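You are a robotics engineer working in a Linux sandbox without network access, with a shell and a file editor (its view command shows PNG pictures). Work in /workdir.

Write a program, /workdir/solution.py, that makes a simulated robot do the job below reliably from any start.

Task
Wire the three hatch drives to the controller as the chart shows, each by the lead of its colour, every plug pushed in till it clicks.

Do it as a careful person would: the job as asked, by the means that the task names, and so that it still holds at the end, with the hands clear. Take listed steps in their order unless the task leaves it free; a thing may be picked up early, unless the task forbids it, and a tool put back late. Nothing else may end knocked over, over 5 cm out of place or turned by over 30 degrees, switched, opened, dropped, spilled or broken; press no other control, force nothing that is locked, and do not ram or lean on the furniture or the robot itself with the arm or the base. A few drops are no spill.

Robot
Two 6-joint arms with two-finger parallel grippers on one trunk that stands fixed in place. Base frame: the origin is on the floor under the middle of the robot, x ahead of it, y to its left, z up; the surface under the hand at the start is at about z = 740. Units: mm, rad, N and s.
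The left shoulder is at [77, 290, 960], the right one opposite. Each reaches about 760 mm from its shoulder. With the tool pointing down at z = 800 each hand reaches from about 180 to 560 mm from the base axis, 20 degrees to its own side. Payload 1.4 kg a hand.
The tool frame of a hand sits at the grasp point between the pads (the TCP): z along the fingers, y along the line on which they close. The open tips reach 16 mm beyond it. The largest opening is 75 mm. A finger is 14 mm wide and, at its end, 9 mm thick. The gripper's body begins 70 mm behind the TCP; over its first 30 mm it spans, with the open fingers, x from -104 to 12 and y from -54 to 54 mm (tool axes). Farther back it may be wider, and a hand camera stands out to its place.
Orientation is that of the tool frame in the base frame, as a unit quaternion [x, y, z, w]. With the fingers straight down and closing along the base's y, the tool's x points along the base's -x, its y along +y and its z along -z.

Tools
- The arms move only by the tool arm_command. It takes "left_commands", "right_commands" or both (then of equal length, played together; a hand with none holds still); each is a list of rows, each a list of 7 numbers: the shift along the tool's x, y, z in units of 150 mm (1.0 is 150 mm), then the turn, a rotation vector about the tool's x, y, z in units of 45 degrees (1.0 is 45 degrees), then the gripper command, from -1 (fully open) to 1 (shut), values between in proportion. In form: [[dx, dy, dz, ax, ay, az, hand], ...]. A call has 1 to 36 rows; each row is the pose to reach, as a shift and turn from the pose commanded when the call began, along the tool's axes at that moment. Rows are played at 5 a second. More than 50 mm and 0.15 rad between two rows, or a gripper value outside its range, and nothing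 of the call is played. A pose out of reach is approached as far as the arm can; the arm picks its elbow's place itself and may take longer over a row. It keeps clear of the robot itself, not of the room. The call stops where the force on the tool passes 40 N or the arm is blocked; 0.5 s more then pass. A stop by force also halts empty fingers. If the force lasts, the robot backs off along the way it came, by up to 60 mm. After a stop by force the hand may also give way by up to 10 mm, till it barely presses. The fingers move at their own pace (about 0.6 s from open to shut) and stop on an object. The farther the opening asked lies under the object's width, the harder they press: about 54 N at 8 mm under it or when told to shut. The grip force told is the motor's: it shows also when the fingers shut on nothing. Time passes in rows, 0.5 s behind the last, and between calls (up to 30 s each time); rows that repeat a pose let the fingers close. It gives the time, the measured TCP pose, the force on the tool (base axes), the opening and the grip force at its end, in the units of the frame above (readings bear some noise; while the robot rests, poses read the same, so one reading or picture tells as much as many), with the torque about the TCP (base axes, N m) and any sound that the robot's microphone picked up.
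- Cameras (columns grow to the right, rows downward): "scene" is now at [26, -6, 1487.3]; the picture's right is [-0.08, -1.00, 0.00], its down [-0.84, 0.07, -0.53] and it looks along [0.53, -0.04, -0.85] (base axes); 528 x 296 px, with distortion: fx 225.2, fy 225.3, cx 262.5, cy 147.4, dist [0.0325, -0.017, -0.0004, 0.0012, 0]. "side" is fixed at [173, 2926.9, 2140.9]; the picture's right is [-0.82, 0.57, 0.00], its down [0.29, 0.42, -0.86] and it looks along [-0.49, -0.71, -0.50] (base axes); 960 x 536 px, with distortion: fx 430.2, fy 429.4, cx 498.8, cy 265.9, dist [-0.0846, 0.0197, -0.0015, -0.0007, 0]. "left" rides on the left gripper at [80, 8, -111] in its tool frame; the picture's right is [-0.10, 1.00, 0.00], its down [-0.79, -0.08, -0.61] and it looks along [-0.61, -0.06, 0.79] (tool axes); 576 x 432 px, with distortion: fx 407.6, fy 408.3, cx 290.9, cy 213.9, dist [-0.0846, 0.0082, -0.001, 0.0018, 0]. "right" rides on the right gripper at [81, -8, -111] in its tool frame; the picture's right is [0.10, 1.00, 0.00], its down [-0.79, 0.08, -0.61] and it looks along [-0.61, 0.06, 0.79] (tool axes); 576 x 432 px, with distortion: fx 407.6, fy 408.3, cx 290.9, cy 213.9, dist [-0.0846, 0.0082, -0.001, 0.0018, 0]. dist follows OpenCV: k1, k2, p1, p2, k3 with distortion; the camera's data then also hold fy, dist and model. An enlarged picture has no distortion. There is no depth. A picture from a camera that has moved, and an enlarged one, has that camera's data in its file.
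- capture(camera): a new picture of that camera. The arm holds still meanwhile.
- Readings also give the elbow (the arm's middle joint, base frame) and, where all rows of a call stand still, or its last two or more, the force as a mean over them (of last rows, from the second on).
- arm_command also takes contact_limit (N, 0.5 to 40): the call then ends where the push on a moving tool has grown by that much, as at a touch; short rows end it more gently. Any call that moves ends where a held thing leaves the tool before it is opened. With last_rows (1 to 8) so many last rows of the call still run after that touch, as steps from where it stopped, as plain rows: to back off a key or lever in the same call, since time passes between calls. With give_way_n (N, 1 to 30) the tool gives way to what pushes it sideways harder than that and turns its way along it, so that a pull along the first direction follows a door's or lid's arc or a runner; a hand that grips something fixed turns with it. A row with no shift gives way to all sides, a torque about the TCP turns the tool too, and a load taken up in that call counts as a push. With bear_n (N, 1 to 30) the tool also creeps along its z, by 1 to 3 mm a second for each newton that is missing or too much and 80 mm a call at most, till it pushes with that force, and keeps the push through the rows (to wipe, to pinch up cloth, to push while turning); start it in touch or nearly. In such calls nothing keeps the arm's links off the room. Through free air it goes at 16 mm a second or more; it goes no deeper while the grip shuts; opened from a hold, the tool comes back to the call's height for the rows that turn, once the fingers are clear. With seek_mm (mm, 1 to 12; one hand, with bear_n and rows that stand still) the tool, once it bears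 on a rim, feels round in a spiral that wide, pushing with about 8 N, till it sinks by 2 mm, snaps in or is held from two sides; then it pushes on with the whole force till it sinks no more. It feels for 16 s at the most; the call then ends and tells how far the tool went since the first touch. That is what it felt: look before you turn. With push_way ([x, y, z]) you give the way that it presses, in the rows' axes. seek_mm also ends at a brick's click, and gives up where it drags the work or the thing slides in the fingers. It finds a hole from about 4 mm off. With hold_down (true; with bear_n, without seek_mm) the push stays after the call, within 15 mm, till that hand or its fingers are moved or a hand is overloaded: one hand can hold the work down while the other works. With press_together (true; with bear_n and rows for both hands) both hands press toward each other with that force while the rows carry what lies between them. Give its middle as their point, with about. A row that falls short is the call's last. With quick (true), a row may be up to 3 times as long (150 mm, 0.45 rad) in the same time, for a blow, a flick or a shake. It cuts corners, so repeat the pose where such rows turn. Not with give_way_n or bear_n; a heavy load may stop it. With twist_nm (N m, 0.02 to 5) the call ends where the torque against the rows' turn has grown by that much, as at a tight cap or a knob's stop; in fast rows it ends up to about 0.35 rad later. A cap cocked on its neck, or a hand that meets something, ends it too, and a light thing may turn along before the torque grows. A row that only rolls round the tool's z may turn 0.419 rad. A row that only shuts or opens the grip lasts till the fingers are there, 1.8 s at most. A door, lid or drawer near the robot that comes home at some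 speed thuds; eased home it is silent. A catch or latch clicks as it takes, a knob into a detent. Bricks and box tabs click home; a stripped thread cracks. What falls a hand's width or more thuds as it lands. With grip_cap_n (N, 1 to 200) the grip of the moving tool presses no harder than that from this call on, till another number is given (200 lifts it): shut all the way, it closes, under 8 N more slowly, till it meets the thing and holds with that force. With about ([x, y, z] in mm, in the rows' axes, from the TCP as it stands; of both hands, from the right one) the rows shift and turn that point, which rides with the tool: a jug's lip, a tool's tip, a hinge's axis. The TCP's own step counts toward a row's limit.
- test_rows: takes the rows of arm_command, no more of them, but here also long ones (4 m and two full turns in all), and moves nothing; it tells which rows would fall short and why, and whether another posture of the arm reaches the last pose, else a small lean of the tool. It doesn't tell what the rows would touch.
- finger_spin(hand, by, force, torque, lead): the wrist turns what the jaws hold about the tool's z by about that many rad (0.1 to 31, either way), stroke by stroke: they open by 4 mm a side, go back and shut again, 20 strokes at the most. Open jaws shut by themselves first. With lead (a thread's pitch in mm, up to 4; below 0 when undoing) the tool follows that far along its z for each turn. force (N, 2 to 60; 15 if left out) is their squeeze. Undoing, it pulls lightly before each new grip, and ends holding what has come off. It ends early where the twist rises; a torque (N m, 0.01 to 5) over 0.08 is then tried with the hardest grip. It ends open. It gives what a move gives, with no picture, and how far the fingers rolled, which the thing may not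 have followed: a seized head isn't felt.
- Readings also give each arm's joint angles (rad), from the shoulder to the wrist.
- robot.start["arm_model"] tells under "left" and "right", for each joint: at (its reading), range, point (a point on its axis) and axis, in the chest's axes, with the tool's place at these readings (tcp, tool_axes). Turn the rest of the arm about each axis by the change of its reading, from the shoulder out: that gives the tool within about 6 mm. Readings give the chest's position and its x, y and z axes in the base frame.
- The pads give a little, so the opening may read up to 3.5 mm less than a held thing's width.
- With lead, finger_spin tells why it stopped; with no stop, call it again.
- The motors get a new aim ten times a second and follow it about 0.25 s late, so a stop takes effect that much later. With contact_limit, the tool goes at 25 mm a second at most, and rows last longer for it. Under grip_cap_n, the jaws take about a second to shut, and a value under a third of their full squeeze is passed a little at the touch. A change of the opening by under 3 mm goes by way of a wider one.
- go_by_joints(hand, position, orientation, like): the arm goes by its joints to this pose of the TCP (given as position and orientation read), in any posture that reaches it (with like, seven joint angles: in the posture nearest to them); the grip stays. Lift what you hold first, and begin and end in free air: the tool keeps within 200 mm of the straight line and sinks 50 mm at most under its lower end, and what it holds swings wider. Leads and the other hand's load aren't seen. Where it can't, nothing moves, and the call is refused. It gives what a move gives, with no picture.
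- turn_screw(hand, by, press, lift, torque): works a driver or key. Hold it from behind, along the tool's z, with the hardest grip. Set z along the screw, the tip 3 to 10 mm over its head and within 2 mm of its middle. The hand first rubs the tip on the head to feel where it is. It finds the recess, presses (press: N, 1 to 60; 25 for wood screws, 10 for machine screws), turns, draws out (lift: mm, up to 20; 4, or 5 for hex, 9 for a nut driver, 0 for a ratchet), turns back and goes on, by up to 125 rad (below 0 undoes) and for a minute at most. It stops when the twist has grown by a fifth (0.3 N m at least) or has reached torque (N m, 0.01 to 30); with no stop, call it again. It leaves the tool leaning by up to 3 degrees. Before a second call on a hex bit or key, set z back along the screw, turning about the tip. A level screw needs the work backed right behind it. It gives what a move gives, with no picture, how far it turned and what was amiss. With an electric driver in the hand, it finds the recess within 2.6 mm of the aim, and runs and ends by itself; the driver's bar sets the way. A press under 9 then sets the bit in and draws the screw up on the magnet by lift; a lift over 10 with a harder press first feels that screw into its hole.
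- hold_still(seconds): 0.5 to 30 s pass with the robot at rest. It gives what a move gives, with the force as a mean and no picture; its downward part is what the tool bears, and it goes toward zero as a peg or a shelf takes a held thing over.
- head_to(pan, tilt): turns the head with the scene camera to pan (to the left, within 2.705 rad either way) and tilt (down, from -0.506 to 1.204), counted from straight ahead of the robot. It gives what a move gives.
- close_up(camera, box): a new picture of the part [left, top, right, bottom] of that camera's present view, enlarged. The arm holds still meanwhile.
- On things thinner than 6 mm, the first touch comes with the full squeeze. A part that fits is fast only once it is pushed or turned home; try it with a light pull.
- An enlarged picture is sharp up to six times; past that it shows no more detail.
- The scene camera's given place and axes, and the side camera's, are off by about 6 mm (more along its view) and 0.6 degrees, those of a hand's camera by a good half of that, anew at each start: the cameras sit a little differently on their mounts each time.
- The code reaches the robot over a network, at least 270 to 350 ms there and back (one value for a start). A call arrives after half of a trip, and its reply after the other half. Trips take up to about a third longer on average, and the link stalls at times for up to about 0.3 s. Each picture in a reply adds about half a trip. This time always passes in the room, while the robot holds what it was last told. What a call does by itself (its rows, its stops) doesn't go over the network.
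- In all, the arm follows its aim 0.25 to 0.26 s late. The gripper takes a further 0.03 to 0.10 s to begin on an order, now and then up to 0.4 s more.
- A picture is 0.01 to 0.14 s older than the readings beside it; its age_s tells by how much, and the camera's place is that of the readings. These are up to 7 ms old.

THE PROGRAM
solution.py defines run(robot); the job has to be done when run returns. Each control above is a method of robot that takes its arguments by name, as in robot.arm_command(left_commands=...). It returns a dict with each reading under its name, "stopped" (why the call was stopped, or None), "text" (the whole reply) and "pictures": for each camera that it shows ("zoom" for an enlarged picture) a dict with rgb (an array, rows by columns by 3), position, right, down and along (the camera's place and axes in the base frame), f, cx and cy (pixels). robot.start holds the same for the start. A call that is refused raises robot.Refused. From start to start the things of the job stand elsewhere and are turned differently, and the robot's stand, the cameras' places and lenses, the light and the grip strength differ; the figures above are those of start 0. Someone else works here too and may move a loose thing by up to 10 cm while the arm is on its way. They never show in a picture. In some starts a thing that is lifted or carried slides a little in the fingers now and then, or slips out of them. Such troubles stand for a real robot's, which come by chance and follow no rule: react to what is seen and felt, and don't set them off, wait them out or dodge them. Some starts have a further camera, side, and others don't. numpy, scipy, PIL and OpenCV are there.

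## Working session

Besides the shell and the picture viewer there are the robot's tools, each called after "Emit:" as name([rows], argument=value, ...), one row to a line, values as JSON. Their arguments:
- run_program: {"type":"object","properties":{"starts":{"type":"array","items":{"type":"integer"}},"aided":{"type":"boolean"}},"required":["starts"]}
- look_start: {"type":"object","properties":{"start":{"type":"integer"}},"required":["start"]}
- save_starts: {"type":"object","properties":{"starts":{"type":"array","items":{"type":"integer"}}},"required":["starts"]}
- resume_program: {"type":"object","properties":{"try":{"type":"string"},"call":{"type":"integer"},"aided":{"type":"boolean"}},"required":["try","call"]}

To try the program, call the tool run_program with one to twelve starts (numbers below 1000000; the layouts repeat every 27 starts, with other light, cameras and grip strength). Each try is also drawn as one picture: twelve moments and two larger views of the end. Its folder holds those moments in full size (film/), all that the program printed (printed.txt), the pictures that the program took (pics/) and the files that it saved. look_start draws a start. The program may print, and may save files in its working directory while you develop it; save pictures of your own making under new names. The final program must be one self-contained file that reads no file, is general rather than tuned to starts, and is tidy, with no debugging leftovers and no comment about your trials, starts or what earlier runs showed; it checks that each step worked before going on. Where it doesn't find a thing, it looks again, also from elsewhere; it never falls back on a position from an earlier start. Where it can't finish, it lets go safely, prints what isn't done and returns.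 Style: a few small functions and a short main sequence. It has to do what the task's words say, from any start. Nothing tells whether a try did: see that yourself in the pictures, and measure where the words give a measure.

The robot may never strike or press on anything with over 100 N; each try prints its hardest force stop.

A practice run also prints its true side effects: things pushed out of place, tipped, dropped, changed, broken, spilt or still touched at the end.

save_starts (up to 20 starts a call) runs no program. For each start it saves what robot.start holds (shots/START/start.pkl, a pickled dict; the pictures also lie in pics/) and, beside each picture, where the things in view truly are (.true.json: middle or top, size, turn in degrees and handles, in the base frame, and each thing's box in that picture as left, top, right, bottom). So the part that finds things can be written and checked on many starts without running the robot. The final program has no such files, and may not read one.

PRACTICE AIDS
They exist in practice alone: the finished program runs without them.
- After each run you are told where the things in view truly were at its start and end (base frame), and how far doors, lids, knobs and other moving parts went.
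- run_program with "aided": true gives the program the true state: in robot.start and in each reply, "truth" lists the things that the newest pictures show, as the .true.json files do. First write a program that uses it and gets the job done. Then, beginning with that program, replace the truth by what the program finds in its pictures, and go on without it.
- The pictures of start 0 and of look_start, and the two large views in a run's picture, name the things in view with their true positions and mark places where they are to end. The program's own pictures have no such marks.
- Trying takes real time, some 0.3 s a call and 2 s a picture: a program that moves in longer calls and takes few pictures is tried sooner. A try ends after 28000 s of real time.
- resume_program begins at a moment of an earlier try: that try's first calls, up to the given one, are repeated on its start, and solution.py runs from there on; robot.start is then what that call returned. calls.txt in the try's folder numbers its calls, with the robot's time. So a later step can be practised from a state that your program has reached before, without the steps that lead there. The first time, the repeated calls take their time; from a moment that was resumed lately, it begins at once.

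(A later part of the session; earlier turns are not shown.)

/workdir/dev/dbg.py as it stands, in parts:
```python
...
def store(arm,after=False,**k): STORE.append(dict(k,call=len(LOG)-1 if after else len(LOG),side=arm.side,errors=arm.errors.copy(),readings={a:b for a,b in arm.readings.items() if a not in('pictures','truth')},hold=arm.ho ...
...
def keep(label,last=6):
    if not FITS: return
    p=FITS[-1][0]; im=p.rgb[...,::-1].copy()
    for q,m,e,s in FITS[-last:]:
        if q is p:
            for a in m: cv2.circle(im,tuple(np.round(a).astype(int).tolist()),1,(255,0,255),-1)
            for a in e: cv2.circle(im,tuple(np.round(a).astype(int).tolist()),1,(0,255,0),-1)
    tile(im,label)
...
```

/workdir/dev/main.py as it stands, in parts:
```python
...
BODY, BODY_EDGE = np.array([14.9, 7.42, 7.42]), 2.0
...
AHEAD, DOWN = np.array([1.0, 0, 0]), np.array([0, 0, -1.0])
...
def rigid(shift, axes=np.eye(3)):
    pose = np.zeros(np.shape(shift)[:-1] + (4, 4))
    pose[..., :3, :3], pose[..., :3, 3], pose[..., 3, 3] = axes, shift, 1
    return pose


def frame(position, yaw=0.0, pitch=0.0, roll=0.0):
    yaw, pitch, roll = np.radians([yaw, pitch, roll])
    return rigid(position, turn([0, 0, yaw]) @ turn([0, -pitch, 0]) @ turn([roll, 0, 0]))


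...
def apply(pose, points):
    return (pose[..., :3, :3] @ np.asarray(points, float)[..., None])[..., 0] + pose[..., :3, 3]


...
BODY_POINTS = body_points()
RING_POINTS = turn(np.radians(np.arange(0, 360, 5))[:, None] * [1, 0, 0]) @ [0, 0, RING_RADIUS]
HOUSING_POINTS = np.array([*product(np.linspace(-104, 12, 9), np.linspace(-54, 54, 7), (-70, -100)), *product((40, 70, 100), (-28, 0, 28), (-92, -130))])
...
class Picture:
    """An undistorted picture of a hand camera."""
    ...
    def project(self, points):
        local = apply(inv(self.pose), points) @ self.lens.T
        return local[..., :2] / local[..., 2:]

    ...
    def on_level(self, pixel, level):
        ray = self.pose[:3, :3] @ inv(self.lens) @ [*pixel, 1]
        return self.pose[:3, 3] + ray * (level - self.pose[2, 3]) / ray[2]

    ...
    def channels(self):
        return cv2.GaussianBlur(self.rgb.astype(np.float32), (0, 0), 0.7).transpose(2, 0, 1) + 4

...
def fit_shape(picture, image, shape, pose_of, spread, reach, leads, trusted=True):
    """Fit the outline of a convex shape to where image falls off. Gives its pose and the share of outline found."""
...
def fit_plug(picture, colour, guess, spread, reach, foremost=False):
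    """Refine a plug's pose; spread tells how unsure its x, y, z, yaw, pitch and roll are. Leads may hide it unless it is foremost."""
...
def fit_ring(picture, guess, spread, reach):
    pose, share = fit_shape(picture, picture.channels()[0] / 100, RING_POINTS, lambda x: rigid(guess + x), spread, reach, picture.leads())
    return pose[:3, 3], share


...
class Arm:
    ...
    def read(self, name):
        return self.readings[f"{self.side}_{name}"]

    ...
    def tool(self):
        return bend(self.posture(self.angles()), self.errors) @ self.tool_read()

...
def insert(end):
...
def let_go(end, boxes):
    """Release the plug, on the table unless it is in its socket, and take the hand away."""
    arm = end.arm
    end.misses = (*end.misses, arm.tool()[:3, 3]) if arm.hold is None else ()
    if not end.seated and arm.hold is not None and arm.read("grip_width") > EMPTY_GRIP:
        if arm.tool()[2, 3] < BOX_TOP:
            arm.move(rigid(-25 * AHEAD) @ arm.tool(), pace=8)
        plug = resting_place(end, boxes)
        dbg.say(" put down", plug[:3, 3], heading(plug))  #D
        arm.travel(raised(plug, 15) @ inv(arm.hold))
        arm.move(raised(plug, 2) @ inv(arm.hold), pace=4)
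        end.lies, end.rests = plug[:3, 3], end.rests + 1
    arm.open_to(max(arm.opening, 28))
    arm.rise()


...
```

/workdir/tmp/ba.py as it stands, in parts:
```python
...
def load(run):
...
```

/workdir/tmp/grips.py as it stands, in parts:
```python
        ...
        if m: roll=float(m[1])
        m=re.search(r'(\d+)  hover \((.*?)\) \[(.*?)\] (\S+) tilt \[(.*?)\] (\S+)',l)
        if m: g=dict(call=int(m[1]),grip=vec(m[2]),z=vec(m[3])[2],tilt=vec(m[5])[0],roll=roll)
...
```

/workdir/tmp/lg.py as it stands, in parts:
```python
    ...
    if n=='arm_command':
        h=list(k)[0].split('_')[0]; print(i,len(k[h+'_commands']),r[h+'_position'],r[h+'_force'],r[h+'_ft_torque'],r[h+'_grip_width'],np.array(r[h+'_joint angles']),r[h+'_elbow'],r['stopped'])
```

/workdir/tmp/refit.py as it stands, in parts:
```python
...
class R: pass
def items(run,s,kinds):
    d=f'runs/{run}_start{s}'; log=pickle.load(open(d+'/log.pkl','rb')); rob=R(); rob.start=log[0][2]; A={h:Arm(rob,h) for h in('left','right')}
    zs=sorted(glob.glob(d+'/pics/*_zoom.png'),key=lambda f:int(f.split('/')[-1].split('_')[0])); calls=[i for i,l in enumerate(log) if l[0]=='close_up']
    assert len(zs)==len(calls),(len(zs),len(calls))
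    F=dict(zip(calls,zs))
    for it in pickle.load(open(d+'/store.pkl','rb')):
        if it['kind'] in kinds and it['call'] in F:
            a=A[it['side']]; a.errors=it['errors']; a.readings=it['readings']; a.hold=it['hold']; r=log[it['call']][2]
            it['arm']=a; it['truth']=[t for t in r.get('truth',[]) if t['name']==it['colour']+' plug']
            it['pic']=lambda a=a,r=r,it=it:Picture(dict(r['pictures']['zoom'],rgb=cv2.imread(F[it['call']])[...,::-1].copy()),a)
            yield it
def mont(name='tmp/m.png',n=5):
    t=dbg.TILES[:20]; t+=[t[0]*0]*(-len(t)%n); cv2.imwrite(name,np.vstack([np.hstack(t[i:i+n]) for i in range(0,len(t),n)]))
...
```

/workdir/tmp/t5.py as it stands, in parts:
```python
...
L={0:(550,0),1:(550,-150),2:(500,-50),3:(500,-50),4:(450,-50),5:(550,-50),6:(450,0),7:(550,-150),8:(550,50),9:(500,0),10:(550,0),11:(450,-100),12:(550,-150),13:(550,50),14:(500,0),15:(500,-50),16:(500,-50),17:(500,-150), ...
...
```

```bash
cd /workdir; cat > tmp/fm.py <<'E'
import sys,re; sys.path.insert(0,'tmp')
from refit import *
def fp(side,opening,rear,front,bulge=28):
    tip = np.array([[6, 0, 16], [6, 7, 16], [-5, 7, 16], [-5, 0, 16]])
    root = np.array([[12, 0, -62], [12, rear, -62], [-95, front, bulge - 62], [-95, 0, bulge - 62]])
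    a=np.linspace(tip, root, 40); a=np.concatenate([a,(a[:,1:2]+a[:,2:3])/2,(3*a[:,1:2]+a[:,2:3])/4],1)
    return (a.reshape(-1, 3) + [0, opening / 2, 0]) * [1, side, 1]
def cl(tool,op,boxes,*k):
    points = np.r_[fp(1, op, *k), fp(-1, op, *k), HOUSING_POINTS]
    points = (tool[..., :3, :3] @ points.T + tool[..., :3, 3:])[..., None, :, :]
    return np.maximum(boxes[:, 0, :, None] - points, points - boxes[:, 1, :, None]).max(-2).min()
K=[(20,20),(26,20),(20,28),(26,28),(30,30)]
for f in sorted(glob.glob('runs/029*/trace.txt')+glob.glob('runs/03[024]*/trace.txt')):
    Ls=open(f).read().splitlines(); d=f[:-10]; log=None
    S=[np.array(re.search(r'\[(.*?)\]',l)[1].split(),float).reshape(-1,3) for l in Ls if ' sockets ' in l]
    for i,l in enumerate(Ls):
        m=re.match(r'\s*(\d+)  take (\(.*\)) \[\s*([-\d.e+]+)\s+([-\d.e+]+)\s*\] (.*)',l)
        if m and float(m[3])<12 and m[2].startswith(('(4,','(50','(80')):
            for q in Ls[i+1:i+12]:
                if ' try ' in q or 'seek' in q or 'put down' in q: break
                n=re.match(r'\s*(\d+)  down \[(.*)\]',q)
                if n:
                    if log is None:
                        log=pickle.load(open(d+'/log.pkl','rb')); rob=R(); rob.start=log[0][2]; A={h:Arm(rob,h) for h in('left','right')}
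                        for it in pickle.load(open(d+'/store.pkl','rb')): A[it['side']].errors=it['errors']
                    _,k,r=log[int(n[1])]; a=A[list(k)[0].split('_')[0]]; a.readings.update(r); off=np.array(n[2].split(),float); t=a.tool(); op=a.read('grip_width')
                    boxes=np.array([s+[[0,-47,-50],[120,47,38]] for s in S[a.side=='right']])
                    g=[cl(t,op,boxes,*k) for k in K]
                    if g[-1]<3 or off[2]>8: print(d[5:],m[2].replace(' ','').ljust(22),m[3].ljust(6),'BAD' if off[2]>8 else '   ',np.array(g))
E
python3 tmp/fm.py
```

```text
029_start28 (4,-2,15,10,-8,0)      6.4    BAD [ 4.2  0.4 -0.9 -0.9 -1.9]
029_start28 (50,-9,15,-20,-15,180) 2.5        [ 3.7  3.7  2.8  1.7 -0.2]
029_start38 (4,-2,0,10,0,0)        11.3       [ 9.2  4.8  7.2  2.8 -0.7]
029_start39 (4,-2,15,0,0,0)        6.5        [ 6.2  0.4  6.2  0.4 -3. ]
029_start41 (4,-2,30,0,15,0)       6.4e+00     [4.7 4.7 3.5 3.5 2.1]
029_start41 (4,-2,0,0,0,0)         9.6        [ 8.6  8.6  1.2  1.2 -0.7]
030_start38 (4,-2.0,0,10,0,0)      11.3       [ 9.6  5.1  7.6  3.2 -0.3]
030_start39 (4,-2.0,15,0,0,0)      6.5        [ 5.6 -0.4  5.6 -0.4 -3.2]
030_start41 (4,-2.0,30,0,0,15)     6.8e+00     [5.1 5.1 3.2 3.2 1.9]
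030_start58 (4,-2.0,15,0,0,0)      6.6        [ 4.3  1.1  0.3 -2.1 -4.4]
030_start63 (4,-2.0,15,0,0,0)      6.8        [6.2 6.  5.  3.4 1.4]
032_start62 (4,-2.0,15,0,0,0)      6.6        [6.5 6.5 4.4 4.4 2.4]
032_start63 (4,-2.0,15,0,0,0)      6.8        [7.8 5.5 5.5 3.5 0.3]
032_start63 (50,-9,15,0,0,0)       8.         [ 8.5  8.5  0.9  0.9 -1. ]
032_start63 (4,-2.0,-15,10,180,0)  5.3    BAD [4.6 4.6 4.6 4.6 4.6]
032_start63 (4,-2.0,30,-40,0,0)    3.         [4.1 4.1 2.4 2.4 1.6]
032_start70 (4,-2.0,0,0,0,0)       5.6        [10.2  4.4 10.2  4.4  1.1]
032_start90 (4,-2.0,15,0,0,0)      6.8        [6.1 5.  4.  2.  0.5]
034_start31 (4,-2.0,0,0,0,0)       5.6    BAD [ 3.9  2.   0.1 -0.4 -2.2]
034_start31 (50,-9,0,0,0,0)        4.2    BAD [ 3.3  3.3 -4.7 -4.7 -6.7]
034_start31 (4,-2.0,0,0,0,0)       5.2    BAD [ 3.1  0.1 -0.3 -2.7 -4.8]
034_start31 (80,-9,0,0,0,0)        2.4    BAD [ -0.3  -0.3  -8.2  -8.2 -10.2]
034_start31 (50,-9,0,0,0,0)        4.4        [ 6.3  6.3 -1.7 -1.7 -3.7]
034_start42 (4,-2.0,15,10,0,-8)    7.3    BAD [ 3.9  1.5  0.3 -0.2 -2.1]
034_start54 (4,-2.0,15,-10,0,8)    8.         [ 7.9  2.5  6.6  2.5 -0.7]
```

```bash
cd /workdir; python3 - <<'E'
import pickle,glob,numpy as np
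np.set_printoptions(precision=2,suppress=True,linewidth=200)
log=pickle.load(open('runs/034_start78/log.pkl','rb')); print(log[0][2]['arm_model']['right']['range'])
rows=[]
for f in glob.glob('runs/029*/log.pkl')+glob.glob('runs/03[024]*/log.pkl'):
    for i,(n,k,r) in enumerate(pickle.load(open(f,'rb'))):
        if n=='arm_command':
            h=list(k)[0].split('_')[0]; a=np.array(r[h+'_joint angles']); p=r[h+'_position']
            if p[0]<255 and p[2]<800: rows.append((a[3],f[5:17],i,h,p,a,r[h+'_force'],bool(r['stopped'])))
rows.sort(key=lambda r:-r[0]); seen=set()
for r in rows:
    key=(r[1],r[2]//8)
    if key not in seen and len(seen)<26: seen.add(key); print(*r[1:])
E
```

```text
[[-2.58309, 3.01942], [-1.53589, 2.05949], [0.0, 0.0], [0.03491, 3.05433], [-1.53589, 1.53589], [0.03491, 3.10669], [-2.05949, 2.05949]]
034_start31/ 123 right [236.0, -326.3, 757.4] [-0.15  0.09  0.    2.78  0.2   1.83  1.4 ] [-2.1, 0.2, 11.3] False
034_start31/ 119 right [239.4, -325.2, 767.9] [-0.15  0.03  0.    2.77  0.25  1.82  1.41] [0.0, 0.2, 0.9] False
034_start78/ 152 right [247.0, -186.9, 770.9] [0.13 0.18 0.   2.77 0.1  1.28 1.74] [0.7, -4.6, 7.6] False
034_start78/ 150 right [243.7, -185.5, 780.8] [0.13 0.12 0.   2.77 0.17 1.28 1.75] [-0.1, -1.7, 1.8] False
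029_start51/ 191 right [243.7, -155.3, 780.6] [0.29 0.14 0.   2.74 0.14 1.29 1.91] [-0.2, 1.1, 2.5] False
029_start51/ 195 right [249.2, -155.5, 760.4] [0.26 0.29 0.   2.72 0.04 1.26 1.89] [-3.3, -6.1, 16.6] False
030_start80/ 199 left [230.1, 247.3, 755.2] [-0.18  0.3   0.    2.71  0.23  1.32  1.32] [-0.2, 0.3, 4.3] False
030_start78/ 229 right [245.0, -176.7, 769.6] [0.39 0.13 0.   2.69 0.27 1.55 1.99] [0.6, -1.6, 1.4] False
030_start78/ 232 right [243.2, -174.9, 760.8] [0.39 0.19 0.   2.68 0.24 1.54 1.98] [0.1, -2.2, 13.1] False
030_start73/ 180 left [239.5, 320.2, 761.6] [0.3  0.27 0.   2.65 0.45 2.25 1.94] [-0.2, -0.5, 2.7] False
030_start80/ 147 right [238.4, -338.7, 759.7] [-0.18  0.18  0.    2.64  0.34  1.85  1.29] [-0.1, -1.2, 4.5] False
030_start73/ 174 left [247.0, 325.5, 788.3] [0.29 0.15 0.   2.62 0.58 2.28 1.95] [0.0, 0.1, 1.0] False
029_start53/ 145 right [239.4, -342.9, 758.7] [-0.37  0.24  0.    2.61  0.26  1.56  0.59] [0.2, -1.1, 1.4] False
029_start46/ 172 left [238.5, 333.9, 762.7] [0.09 0.24 0.   2.6  0.46 2.12 1.65] [-0.6, 0.7, 1.4] False
029_start53/ 142 right [234.3, -345.1, 787.2] [-0.39  0.1   0.    2.59  0.41  1.56  0.57] [-0.9, -0.9, 2.2] False
029_start46/ 167 left [238.1, 334.2, 789.7] [0.08 0.11 0.   2.59 0.6  2.11 1.66] [0.1, -1.0, 1.3] False
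034_start78/ 165 right [231.7, -223.0, 760.4] [0.34 0.24 0.   2.58 0.51 1.72 1.95] [0.2, -0.2, 1.7] False
032_start78/ 207 right [233.6, -223.2, 759.8] [0.33 0.25 0.   2.57 0.52 1.72 1.95] [-1.7, 0.7, 1.7] False
032_start78/ 208 right [234.8, -223.2, 759.7] [0.33 0.24 0.   2.57 0.51 1.72 1.95] [-0.1, 1.1, 3.4] False
030_start58/ 118 right [228.8, -393.7, 760.5] [-0.45  0.3   0.    2.5   0.45  1.87  1.17] [-0.5, 0.8, 6.9] False
029_start53/ 210 left [237.5, 238.1, 762.3] [0.31 0.37 0.   2.41 0.69 1.79 1.8 ] [0.0, -0.2, 7.5] False
029_start53/ 205 left [235.2, 238.0, 785.0] [0.31 0.29 0.   2.39 0.8  1.79 1.8 ] [-0.6, -0.3, 1.7] False
030_start38/ 178 right [228.8, -470.4, 761.2] [-0.69  0.39  0.    2.34  0.44  1.93  0.91] [0.2, -0.5, 4.7] False
034_start38/ 235 right [227.3, -471.8, 761.1] [-0.69  0.39  0.    2.34  0.43  1.93  0.9 ] [0.1, 0.0, 1.9] False
030_start38/ 175 right [230.2, -468.0, 773.1] [-0.68  0.35  0.    2.33  0.49  1.92  0.92] [-1.2, 0.3, 1.3] False
029_start38/ 170 right [233.2, -393.3, 775.8] [-0.1   0.5   0.    2.31  0.7   1.8  -1.08] [-1.2, -0.5, 1.8] False
```

```bash
cd /workdir; cat > tmp/zz.py <<'E'
import sys,pickle,glob,cv2,numpy as np
d=f'runs/{sys.argv[1]}_start{sys.argv[2]}'; log=pickle.load(open(d+'/log.pkl','rb'))
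zs=sorted(glob.glob(d+'/pics/*_zoom.png'),key=lambda f:int(f.split('/')[-1].split('_')[0])); calls=[i for i,l in enumerate(log) if l[0]=='close_up']; F=dict(zip(calls,zs))
t=[]
for i in map(int,sys.argv[3:]):
    im=cv2.resize(cv2.imread(F[i]),(576,432)); cv2.putText(im,str(i),(3,14),0,.5,(0,255,255),1); t.append(im)
t+=[t[0]*0]*(-len(t)%3); cv2.imwrite('tmp/m.png',np.vstack([np.hstack(t[i:i+3]) for i in range(0,len(t),3)]))
E
python3 tmp/zz.py 034 38 336 480 478 476 483 487
```

```text
(no output)
```

View /workdir/tmp/m.png

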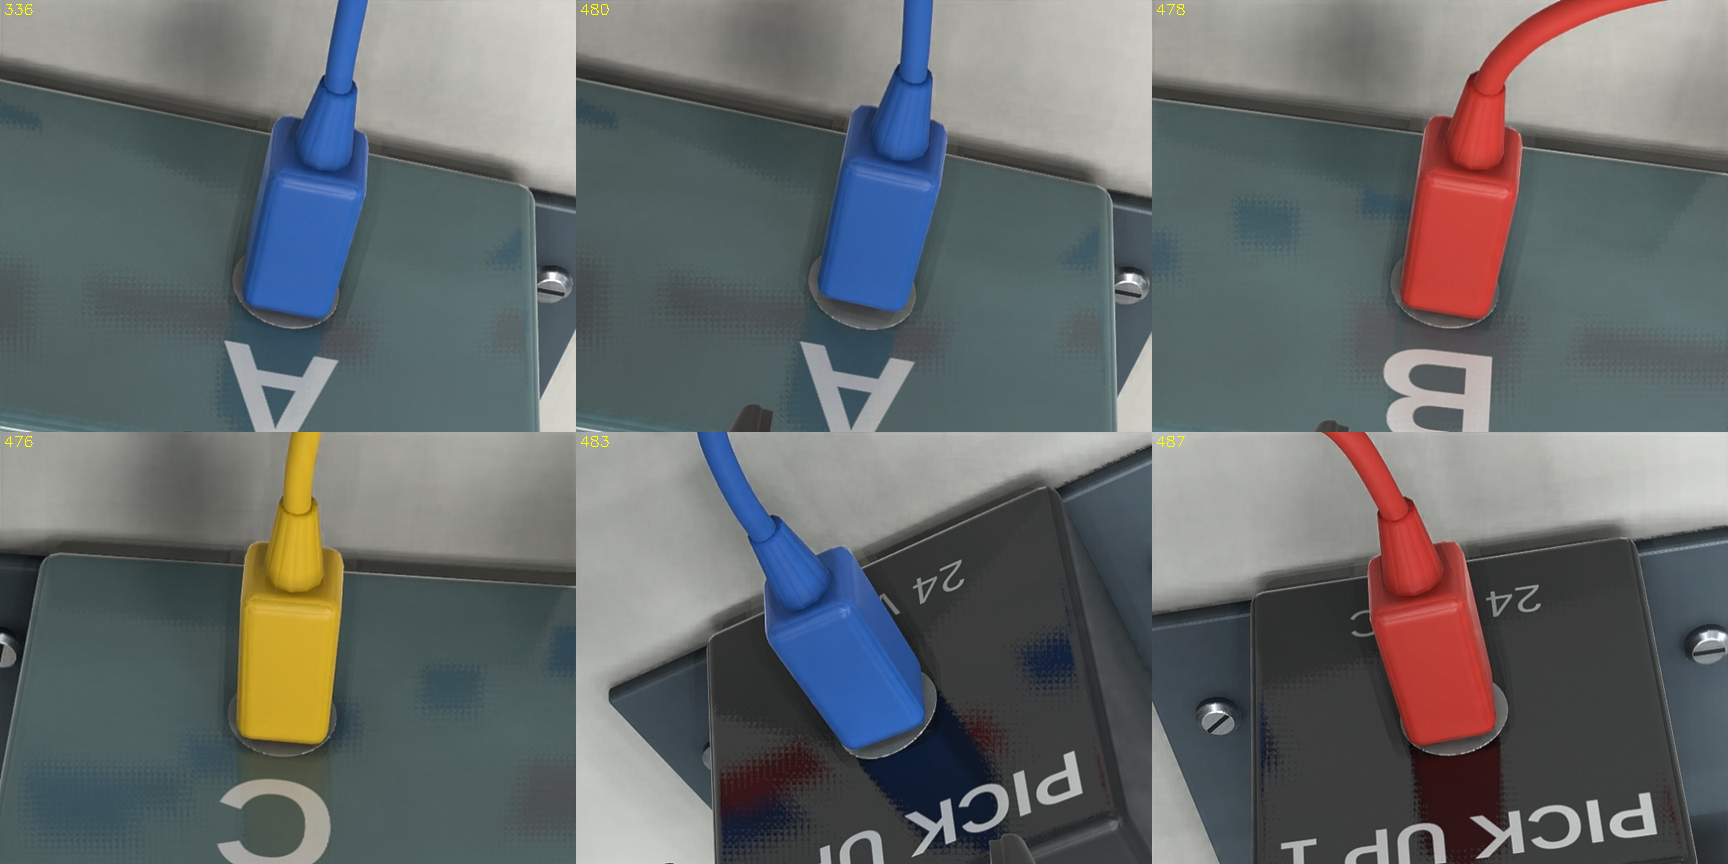

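```bash
cd /workdir; cat > tmp/ck.py <<'E'
import sys,re; sys.path.insert(0,'tmp')
from refit import *
def checks(run):
  for d in sorted(glob.glob(f'runs/{run}_start*')):
    s=int(d.split('start')[1]); log=pickle.load(open(d+'/log.pkl','rb')); rob=R(); rob.start=log[0][2]; A={h:Arm(rob,h) for h in('left','right')}
    for it in pickle.load(open(d+'/store.pkl','rb')): A[it['side']].errors=it['errors']
    zs=sorted(glob.glob(d+'/pics/*_zoom.png'),key=lambda f:int(f.split('/')[-1].split('_')[0])); calls=[i for i,l in enumerate(log) if l[0]=='close_up']; F=dict(zip(calls,zs))
    sock={}; cur=None
    for l in open(d+'/trace.txt'):
        m=re.match(r'\s*(\d+) (red|yellow|blue) (\w+ \w) try',l)
        if m: cur=m[3],m[2]
        m=re.match(r'\s*(\d+)  ring \[(.*?)\]',l)
        if m: sock[cur[0]]=np.array(m[2].split(),float),cur[1]
        m=re.match(r'\s*(\d+) check (\w+ \w) \[(.*?)\] ([\d.]+)',l)
        if m:
            i=int(m[1]); a=A[log[i][1]['camera']]
            for n,k,r in log[:i]:
                if n=='arm_command': a.readings.update(r)
            r=log[i][2]; so,c=sock[m[2]]; T=[t for t in r['truth'] if t['name']==c+' plug']; t=min(T,key=lambda t:norm(t['centre']-so))['centre'] if T else [0,0,0]
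            yield s,i,c,so,Picture(dict(r['pictures']['zoom'],rgb=cv2.imread(F[i])[...,::-1].copy()),a),t[0]-L[s%27][0],m[2]
def gap(p,c,so):
    place=frame(so)@rigid(-BODY[0]*AHEAD)
    plug,share=fit_plug(p,c,place,[5,5,2,2,2,2],6)
    ring,seen=fit_ring(p,plug[:3,3]+(BODY[0]+.5)*AHEAD,[3,1,1],3)
    return p.on_level(p.project(ring),plug[2,3])[0]-plug[0,3],share,seen
if __name__=='__main__':
  out=[]
  for run in sys.argv[1:]:
    for s,i,c,so,p,tx,name in checks(run):
        g,sh,se=gap(p,c,so); out.append((g,sh,se,tx))
        if abs(g-15)>0.9 or se<0.3 or tx not in(-16,-17): print(run,s,i,name,'%.1f %.2f %.2f'%(g,sh,se),tx); dbg.keep(f'{run} {s} {i}',2)
  out=np.array(out); print(len(out),np.percentile(out[:,0],[1,5,25,50,75,95,99]),np.percentile(out[:,2]*100,[1,5,25,50,75]))
  if dbg.TILES: mont(f'tmp/m{sys.argv[1]}.png')
E
python3 tmp/ck.py 034 030 > tmp/a.txt & python3 tmp/ck.py 032 029 > tmp/b.txt; wait; tail -40 tmp/a.txt; tail -40 tmp/b.txt
```

```text
030 38 325 drive 2 15.6 0.87 0.10 -17.0
030 38 327 drive 1 15.1 0.91 0.21 -17.0
030 39 279 drive 3 15.2 0.91 0.08 -16.0
030 39 281 drive 2 15.4 0.91 0.24 -16.0
030 41 332 drive 3 15.2 0.91 0.27 -16.0
030 41 334 drive 2 15.2 0.91 0.28 -16.0
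030 41 336 drive 1 15.1 0.83 0.14 -16.0
030 58 277 drive 3 15.1 0.91 0.16 -16.0
030 58 279 drive 2 15.6 0.83 0.17 -16.0
030 58 281 drive 1 15.0 0.91 0.29 -16.0
030 61 284 drive 3 15.3 0.91 0.19 -17.0
030 61 286 drive 2 14.8 0.91 0.11 -17.0
030 61 288 drive 1 15.3 0.91 0.20 -17.0
030 63 313 controller A 16.1 0.00 1.00 -50.0
030 63 316 drive 3 15.4 0.91 0.24 -16.0
030 63 318 drive 2 15.2 0.91 0.26 -16.0
030 63 320 drive 1 15.3 0.92 0.29 -17.0
030 63 400 controller B 15.9 0.91 0.51 -18.0
030 63 403 drive 3 15.5 0.91 0.22 -16.0
030 63 405 drive 2 15.3 0.91 0.27 -16.0
030 63 440 controller B 16.5 0.78 0.51 -18.0
030 63 445 drive 3 15.7 0.91 0.21 -16.0
030 63 447 drive 2 15.2 0.91 0.27 -16.0
030 72 270 drive 3 15.2 0.91 0.18 -16.0
030 72 272 drive 2 15.1 0.91 0.17 -16.0
030 72 274 drive 1 15.1 0.91 0.29 -16.0
030 73 252 drive 3 15.0 0.91 0.20 -17.0
030 73 254 drive 2 15.1 0.91 0.27 -17.0
030 73 256 drive 1 15.4 0.91 0.28 -17.0
030 75 266 drive 3 15.2 0.91 0.26 -16.0
030 75 268 drive 2 14.8 0.91 0.17 -16.0
030 75 270 drive 1 14.9 0.91 0.29 -17.0
030 78 362 drive 2 15.2 0.89 0.19 -16.0
030 78 364 drive 1 15.2 0.91 0.27 -17.0
030 78 403 drive 3 15.0 0.91 0.13 -16.0
030 78 405 drive 2 15.4 0.89 0.23 -16.0
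030 78 407 drive 1 15.3 0.91 0.29 -17.0
030 80 286 drive 3 15.3 0.91 0.12 -16.0
030 80 288 drive 2 15.4 0.91 0.26 -17.0
159 [14.7 14.9 15.1 15.3 15.4 15.8 16.3] [ 2.9  9.9 21.7 32.2 48.9]
029 28 302 drive 1 15.0 0.92 0.23 -16.0
029 33 282 controller A 17.0 0.91 0.56 -18.0
029 33 285 drive 3 14.6 0.91 0.21 -17.0
029 33 287 drive 2 16.1 0.91 0.23 -17.0
029 34 248 drive 3 15.2 0.91 0.18 -16.0
029 34 250 drive 2 14.9 0.91 0.11 -16.0
029 34 252 drive 1 15.1 0.91 0.20 -16.0
029 35 265 drive 3 14.8 0.92 0.24 -17.0
029 35 267 drive 2 15.3 0.78 0.20 -16.0
029 35 269 drive 1 15.3 0.84 0.18 -17.0
029 37 242 drive 3 14.9 0.91 0.16 -16.0
029 38 319 drive 3 14.8 0.91 0.11 -17.0
029 38 321 drive 2 15.3 0.86 0.08 -17.0
029 38 323 drive 1 15.1 0.92 0.21 -17.0
029 39 291 drive 3 15.1 0.91 0.10 -16.0
029 39 293 drive 2 15.3 0.91 0.22 -16.0
029 39 322 drive 3 15.0 0.91 0.10 -16.0
029 39 324 drive 2 15.3 0.91 0.20 -16.0
029 39 364 drive 3 15.0 0.91 0.09 -16.0
029 39 366 drive 2 15.4 0.91 0.22 -16.0
029 39 368 drive 1 15.3 0.91 0.28 -16.0
029 41 338 drive 3 15.3 0.91 0.28 -16.0
029 41 340 drive 2 15.3 0.91 0.27 -16.0
029 41 342 drive 1 15.4 0.84 0.16 -17.0
029 41 429 drive 3 15.3 0.91 0.26 -16.0
029 41 431 drive 2 15.4 0.91 0.29 -16.0
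029 41 433 drive 1 15.3 0.84 0.13 -17.0
029 46 260 drive 3 15.1 0.90 0.29 -17.0
029 46 262 drive 2 14.9 0.91 0.27 -17.0
029 47 230 drive 3 15.5 0.91 0.14 -17.0
029 47 232 drive 2 15.3 0.91 0.12 -16.0
029 47 234 drive 1 15.5 0.91 0.20 -17.0
029 51 312 drive 3 15.3 0.91 0.18 -16.0
029 51 314 drive 2 15.1 0.91 0.22 -17.0
029 51 316 drive 1 15.1 0.91 0.29 -17.0
029 53 275 controller C 16.0 0.92 0.57 -17.0
029 53 282 drive 3 15.3 0.91 0.17 -16.0
029 53 284 drive 2 15.5 0.91 0.27 -16.0
029 53 286 drive 1 15.3 0.91 0.29 -17.0
167 [14.5 14.9 15.1 15.3 15.4 15.8 16.7] [ 8.9 12.2 21.1 31.1 50. ]
```

```bash
cd /workdir; cat tmp/a.txt tmp/b.txt | awk 'NF==9 && ($6>15.7 || $6<14.6 || ($9!=-16 && $9!=-17))'; for f in runs/02[2-6]_*/trace.txt; do grep -E ' (slid|first|second|pressed) ' $f | head -0; done; grep -h -E -A1 ' pressed .*\[\] ' runs/02[0-9]_*/trace.txt runs/03*/trace.txt | head -30 | cut -c1-120; grep -h -B1 -E ' first T' runs/029_*/trace.txt | grep first | head -0
```

```text
034 36 258 drive 2 15.8 0.88 0.21 -16.0
034 38 341 drive 2 13.1 0.84 0.03 -17.0
034 38 480 controller A 17.3 0.91 0.61 -19.0
034 38 483 drive 3 15.8 0.91 0.14 -17.0
034 42 254 drive 2 16.0 0.76 0.02 -16.0
030 63 313 controller A 16.1 0.00 1.00 -50.0
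030 63 400 controller B 15.9 0.91 0.51 -18.0
030 63 440 controller B 16.5 0.78 0.51 -18.0
032 63 306 controller A 15.8 0.00 1.00 -20.0
032 63 445 controller B 17.5 0.92 0.59 -18.0
032 63 447 controller A 15.6 0.89 0.09 -22.0
032 63 454 drive 1 12.9 0.00 1.00 -82.0
032 66 372 controller A 16.1 0.91 0.60 -17.0
032 70 463 drive 1 14.3 0.90 0.24 -16.0
032 74 237 drive 3 16.1 0.91 0.22 -17.0
029 28 300 drive 2 16.6 0.82 0.16 -18.0
029 33 282 controller A 17.0 0.91 0.56 -18.0
029 33 287 drive 2 16.1 0.91 0.23 -17.0
029 53 275 controller C 16.0 0.92 0.57 -17.0
 72  pressed [-12.6  -1.1   2.5] [] [-20.9, -1.4, -1.2]
 73    ! heard: snap | stopped in row 3 (right hand): the arm was blocked (hand on something outside); the commanded pos
--
166  pressed [-14.3  -3.3   3.6] [] [-24.1, -1.6, 1.4]
167    ! stopped in row 3 (left hand): the arm was blocked (hand on something outside); the commanded pose is now the me
167  pressed [-18.8  -1.9   1.4] [] [1.3, -0.1, -4.6]
168    mv 0 [ 6.4 -2.   2.2] [ 0.1 -1.7 -0.7]
--
176  pressed [-13.7  -1.7   3.1] [] [-24.3, -2.1, 2.7]
177    ! stopped in row 3 (left hand): the arm was blocked (hand on something outside); the commanded pose is now the me
177  pressed [-18.1  -0.4   1.3] [] [1.1, 1.0, -4.9]
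178    mv 0 [ 6.5 -2.1  3.1] [-0.1 -2.1 -0.6]
--
 73  pressed [-14.7   1.4   2.3] [] [-25.4, 1.0, 1.8]
 74    ! stopped in row 3 (left hand): the arm was blocked (hand on something outside); the commanded pose is now the me
 74  pressed [-19.4   0.5   0.7] [] [1.0, -1.0, -4.4]
 75    mv 0 [7.2 1.2 1.9] [-0.  -2.   0.1]
--
113  pressed [-11.4   1.2   2.5] [] [-23.2, 1.1, -0.7]
114    ! stopped in row 3 (left hand): the arm was blocked (hand on something outside); the commanded pose is now the me
114  pressed [-15.8  -0.1   0.4] [] [0.6, -1.1, -3.0]
115    mv 0 [6.3 0.8 2.7] [-0.1 -2.  -0.1]
--
123  pressed [-11.    1.5   1.8] [] [-24.3, 1.3, 1.8]
124    ! stopped in row 3 (left hand): the arm was blocked (hand on something outside); the commanded pose is now the me
124  pressed [-15.6   0.3   0.1] [] [0.6, -0.8, -4.4]
125    mv 0 [5.5 1.3 2.5] [ 0.2 -1.8 -0. ]
--
133  pressed [-10.6   1.4   2. ] [] [-20.1, -0.2, -0.8]
134    ! stopped in row 3 (left hand): the arm was blocked (hand on something outside); the commanded pose is now the me
```

```bash
cd /workdir; cat > tmp/ck2.py <<'E'
import sys; sys.path.insert(0,'tmp')
from ck import *
out=[]
for run in sys.argv[1:]:
    for s,i,c,so,p,tx,name in checks(run):
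        place=frame(so)@rigid(-BODY[0]*AHEAD)
        plug,share=fit_plug(p,c,place,[5,5,2,2,2,2],6); g0=plug[:3,3]+(BODY[0]+.7)*AHEAD; row=[]
        hull=np.zeros(p.rgb.shape[:2],np.uint8); cv2.fillConvexPoly(hull,cv2.convexHull(p.project(apply(plug,BODY_POINTS)).astype(np.int32)),1)
        for im,m in((p.channels().min(0)/100,False),(p.channels().min(0)/60,hull>0),(p.channels()[0]/100,hull>0)):
            ring,seen=fit_shape(p,im,RING_POINTS,lambda x:rigid(g0+x),[4,1,1],3,m)
            row+=[p.on_level(p.project(ring[:3,3]),plug[2,3])[0]-plug[0,3],seen]
        out.append((run,s,i,name,share,tx,*row))
pickle.dump(out,open(f'tmp/ck{sys.argv[1]}.pkl','wb'))
E
python3 tmp/ck2.py 034 030 & python3 tmp/ck2.py 032 029; wait; python3 - <<'E'
import pickle,numpy as np
np.set_printoptions(precision=2,suppress=True,linewidth=200)
o=pickle.load(open('/workdir/tmp/ck034.pkl','rb'))+pickle.load(open('/workdir/tmp/ck032.pkl','rb'))
for kind in 'cd':
    a=np.array([r[4:] for r in o if r[3][0]==kind and r[5] in(-16,-17)])
    for k in(2,4,6): print(kind,len(a),np.percentile(a[:,k],[0,2,25,50,75,95,98,100]),np.percentile(a[:,k+1],[0,5,50]))
for r in o:
    if r[5] not in(-16,-17) or r[8]>15.8 or r[4]<.6: print(r[:4],np.array(r[4:]))
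E
```

```text
c 153 [14.76 14.91 15.17 15.35 15.44 15.71 15.81 16.13] [0.44 0.51 0.62]
c 153 [14.75 14.9  15.19 15.35 15.44 15.73 15.81 16.14] [0.43 0.48 0.56]
c 153 [14.74 14.9  15.19 15.34 15.45 15.73 15.81 16.15] [0.41 0.47 0.53]
d 163 [14.48 14.77 15.15 15.27 15.38 15.59 15.7  16.07] [0.54 0.57 0.63]
d 163 [14.52 14.78 15.15 15.29 15.4  15.6  15.69 16.08] [0.48 0.49 0.56]
d 163 [14.49 14.78 15.16 15.27 15.38 15.59 15.71 16.08] [0.48 0.48 0.53]
('034', 38, 480, 'controller A') [  0.91 -19.    17.35   0.64  17.35   0.61  17.35   0.61]
('034', 38, 483, 'drive 3') [  0.91 -17.    15.83   0.57  15.84   0.51  15.85   0.5 ]
('030', 58, 274, 'controller A') [  0.91 -16.    15.81   0.61  15.81   0.58  15.81   0.58]
('030', 63, 311, 'controller B') [  0.91 -17.    15.86   0.52  15.87   0.5   15.88   0.49]
('030', 63, 313, 'controller A') [  0.   -50.    16.1    1.    16.24   0.54  16.23   0.52]
('030', 63, 400, 'controller B') [  0.91 -18.    15.87   0.53  15.88   0.51  15.87   0.51]
('030', 63, 440, 'controller B') [  0.78 -18.    16.54   0.54  16.55   0.52  16.53   0.52]
('032', 63, 306, 'controller A') [  0.   -20.    15.75   1.    15.94   0.44  15.9    0.44]
('032', 63, 445, 'controller B') [  0.92 -18.    17.56   0.63  17.58   0.59  17.56   0.59]
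('032', 63, 447, 'controller A') [  0.89 -22.    15.35   0.09  15.74   0.08  15.84   0.09]
('032', 63, 454, 'drive 1') [  0.   -82.    12.89   1.    13.     0.37  13.     0.36]
('032', 66, 372, 'controller A') [  0.91 -17.    16.13   0.63  16.14   0.61  16.15   0.6 ]
('032', 74, 237, 'drive 3') [  0.91 -17.    16.07   0.6   16.08   0.54  16.08   0.54]
('029', 28, 300, 'drive 2') [  0.82 -18.    16.66   0.64  16.67   0.58  16.64   0.58]
('029', 33, 282, 'controller A') [  0.91 -18.    17.     0.56  16.99   0.54  16.99   0.54]
('029', 33, 287, 'drive 2') [  0.91 -17.    16.     0.64  15.99   0.59  15.97   0.59]
('029', 53, 275, 'controller C') [  0.92 -17.    16.03   0.58  16.03   0.59  16.05   0.59]
```

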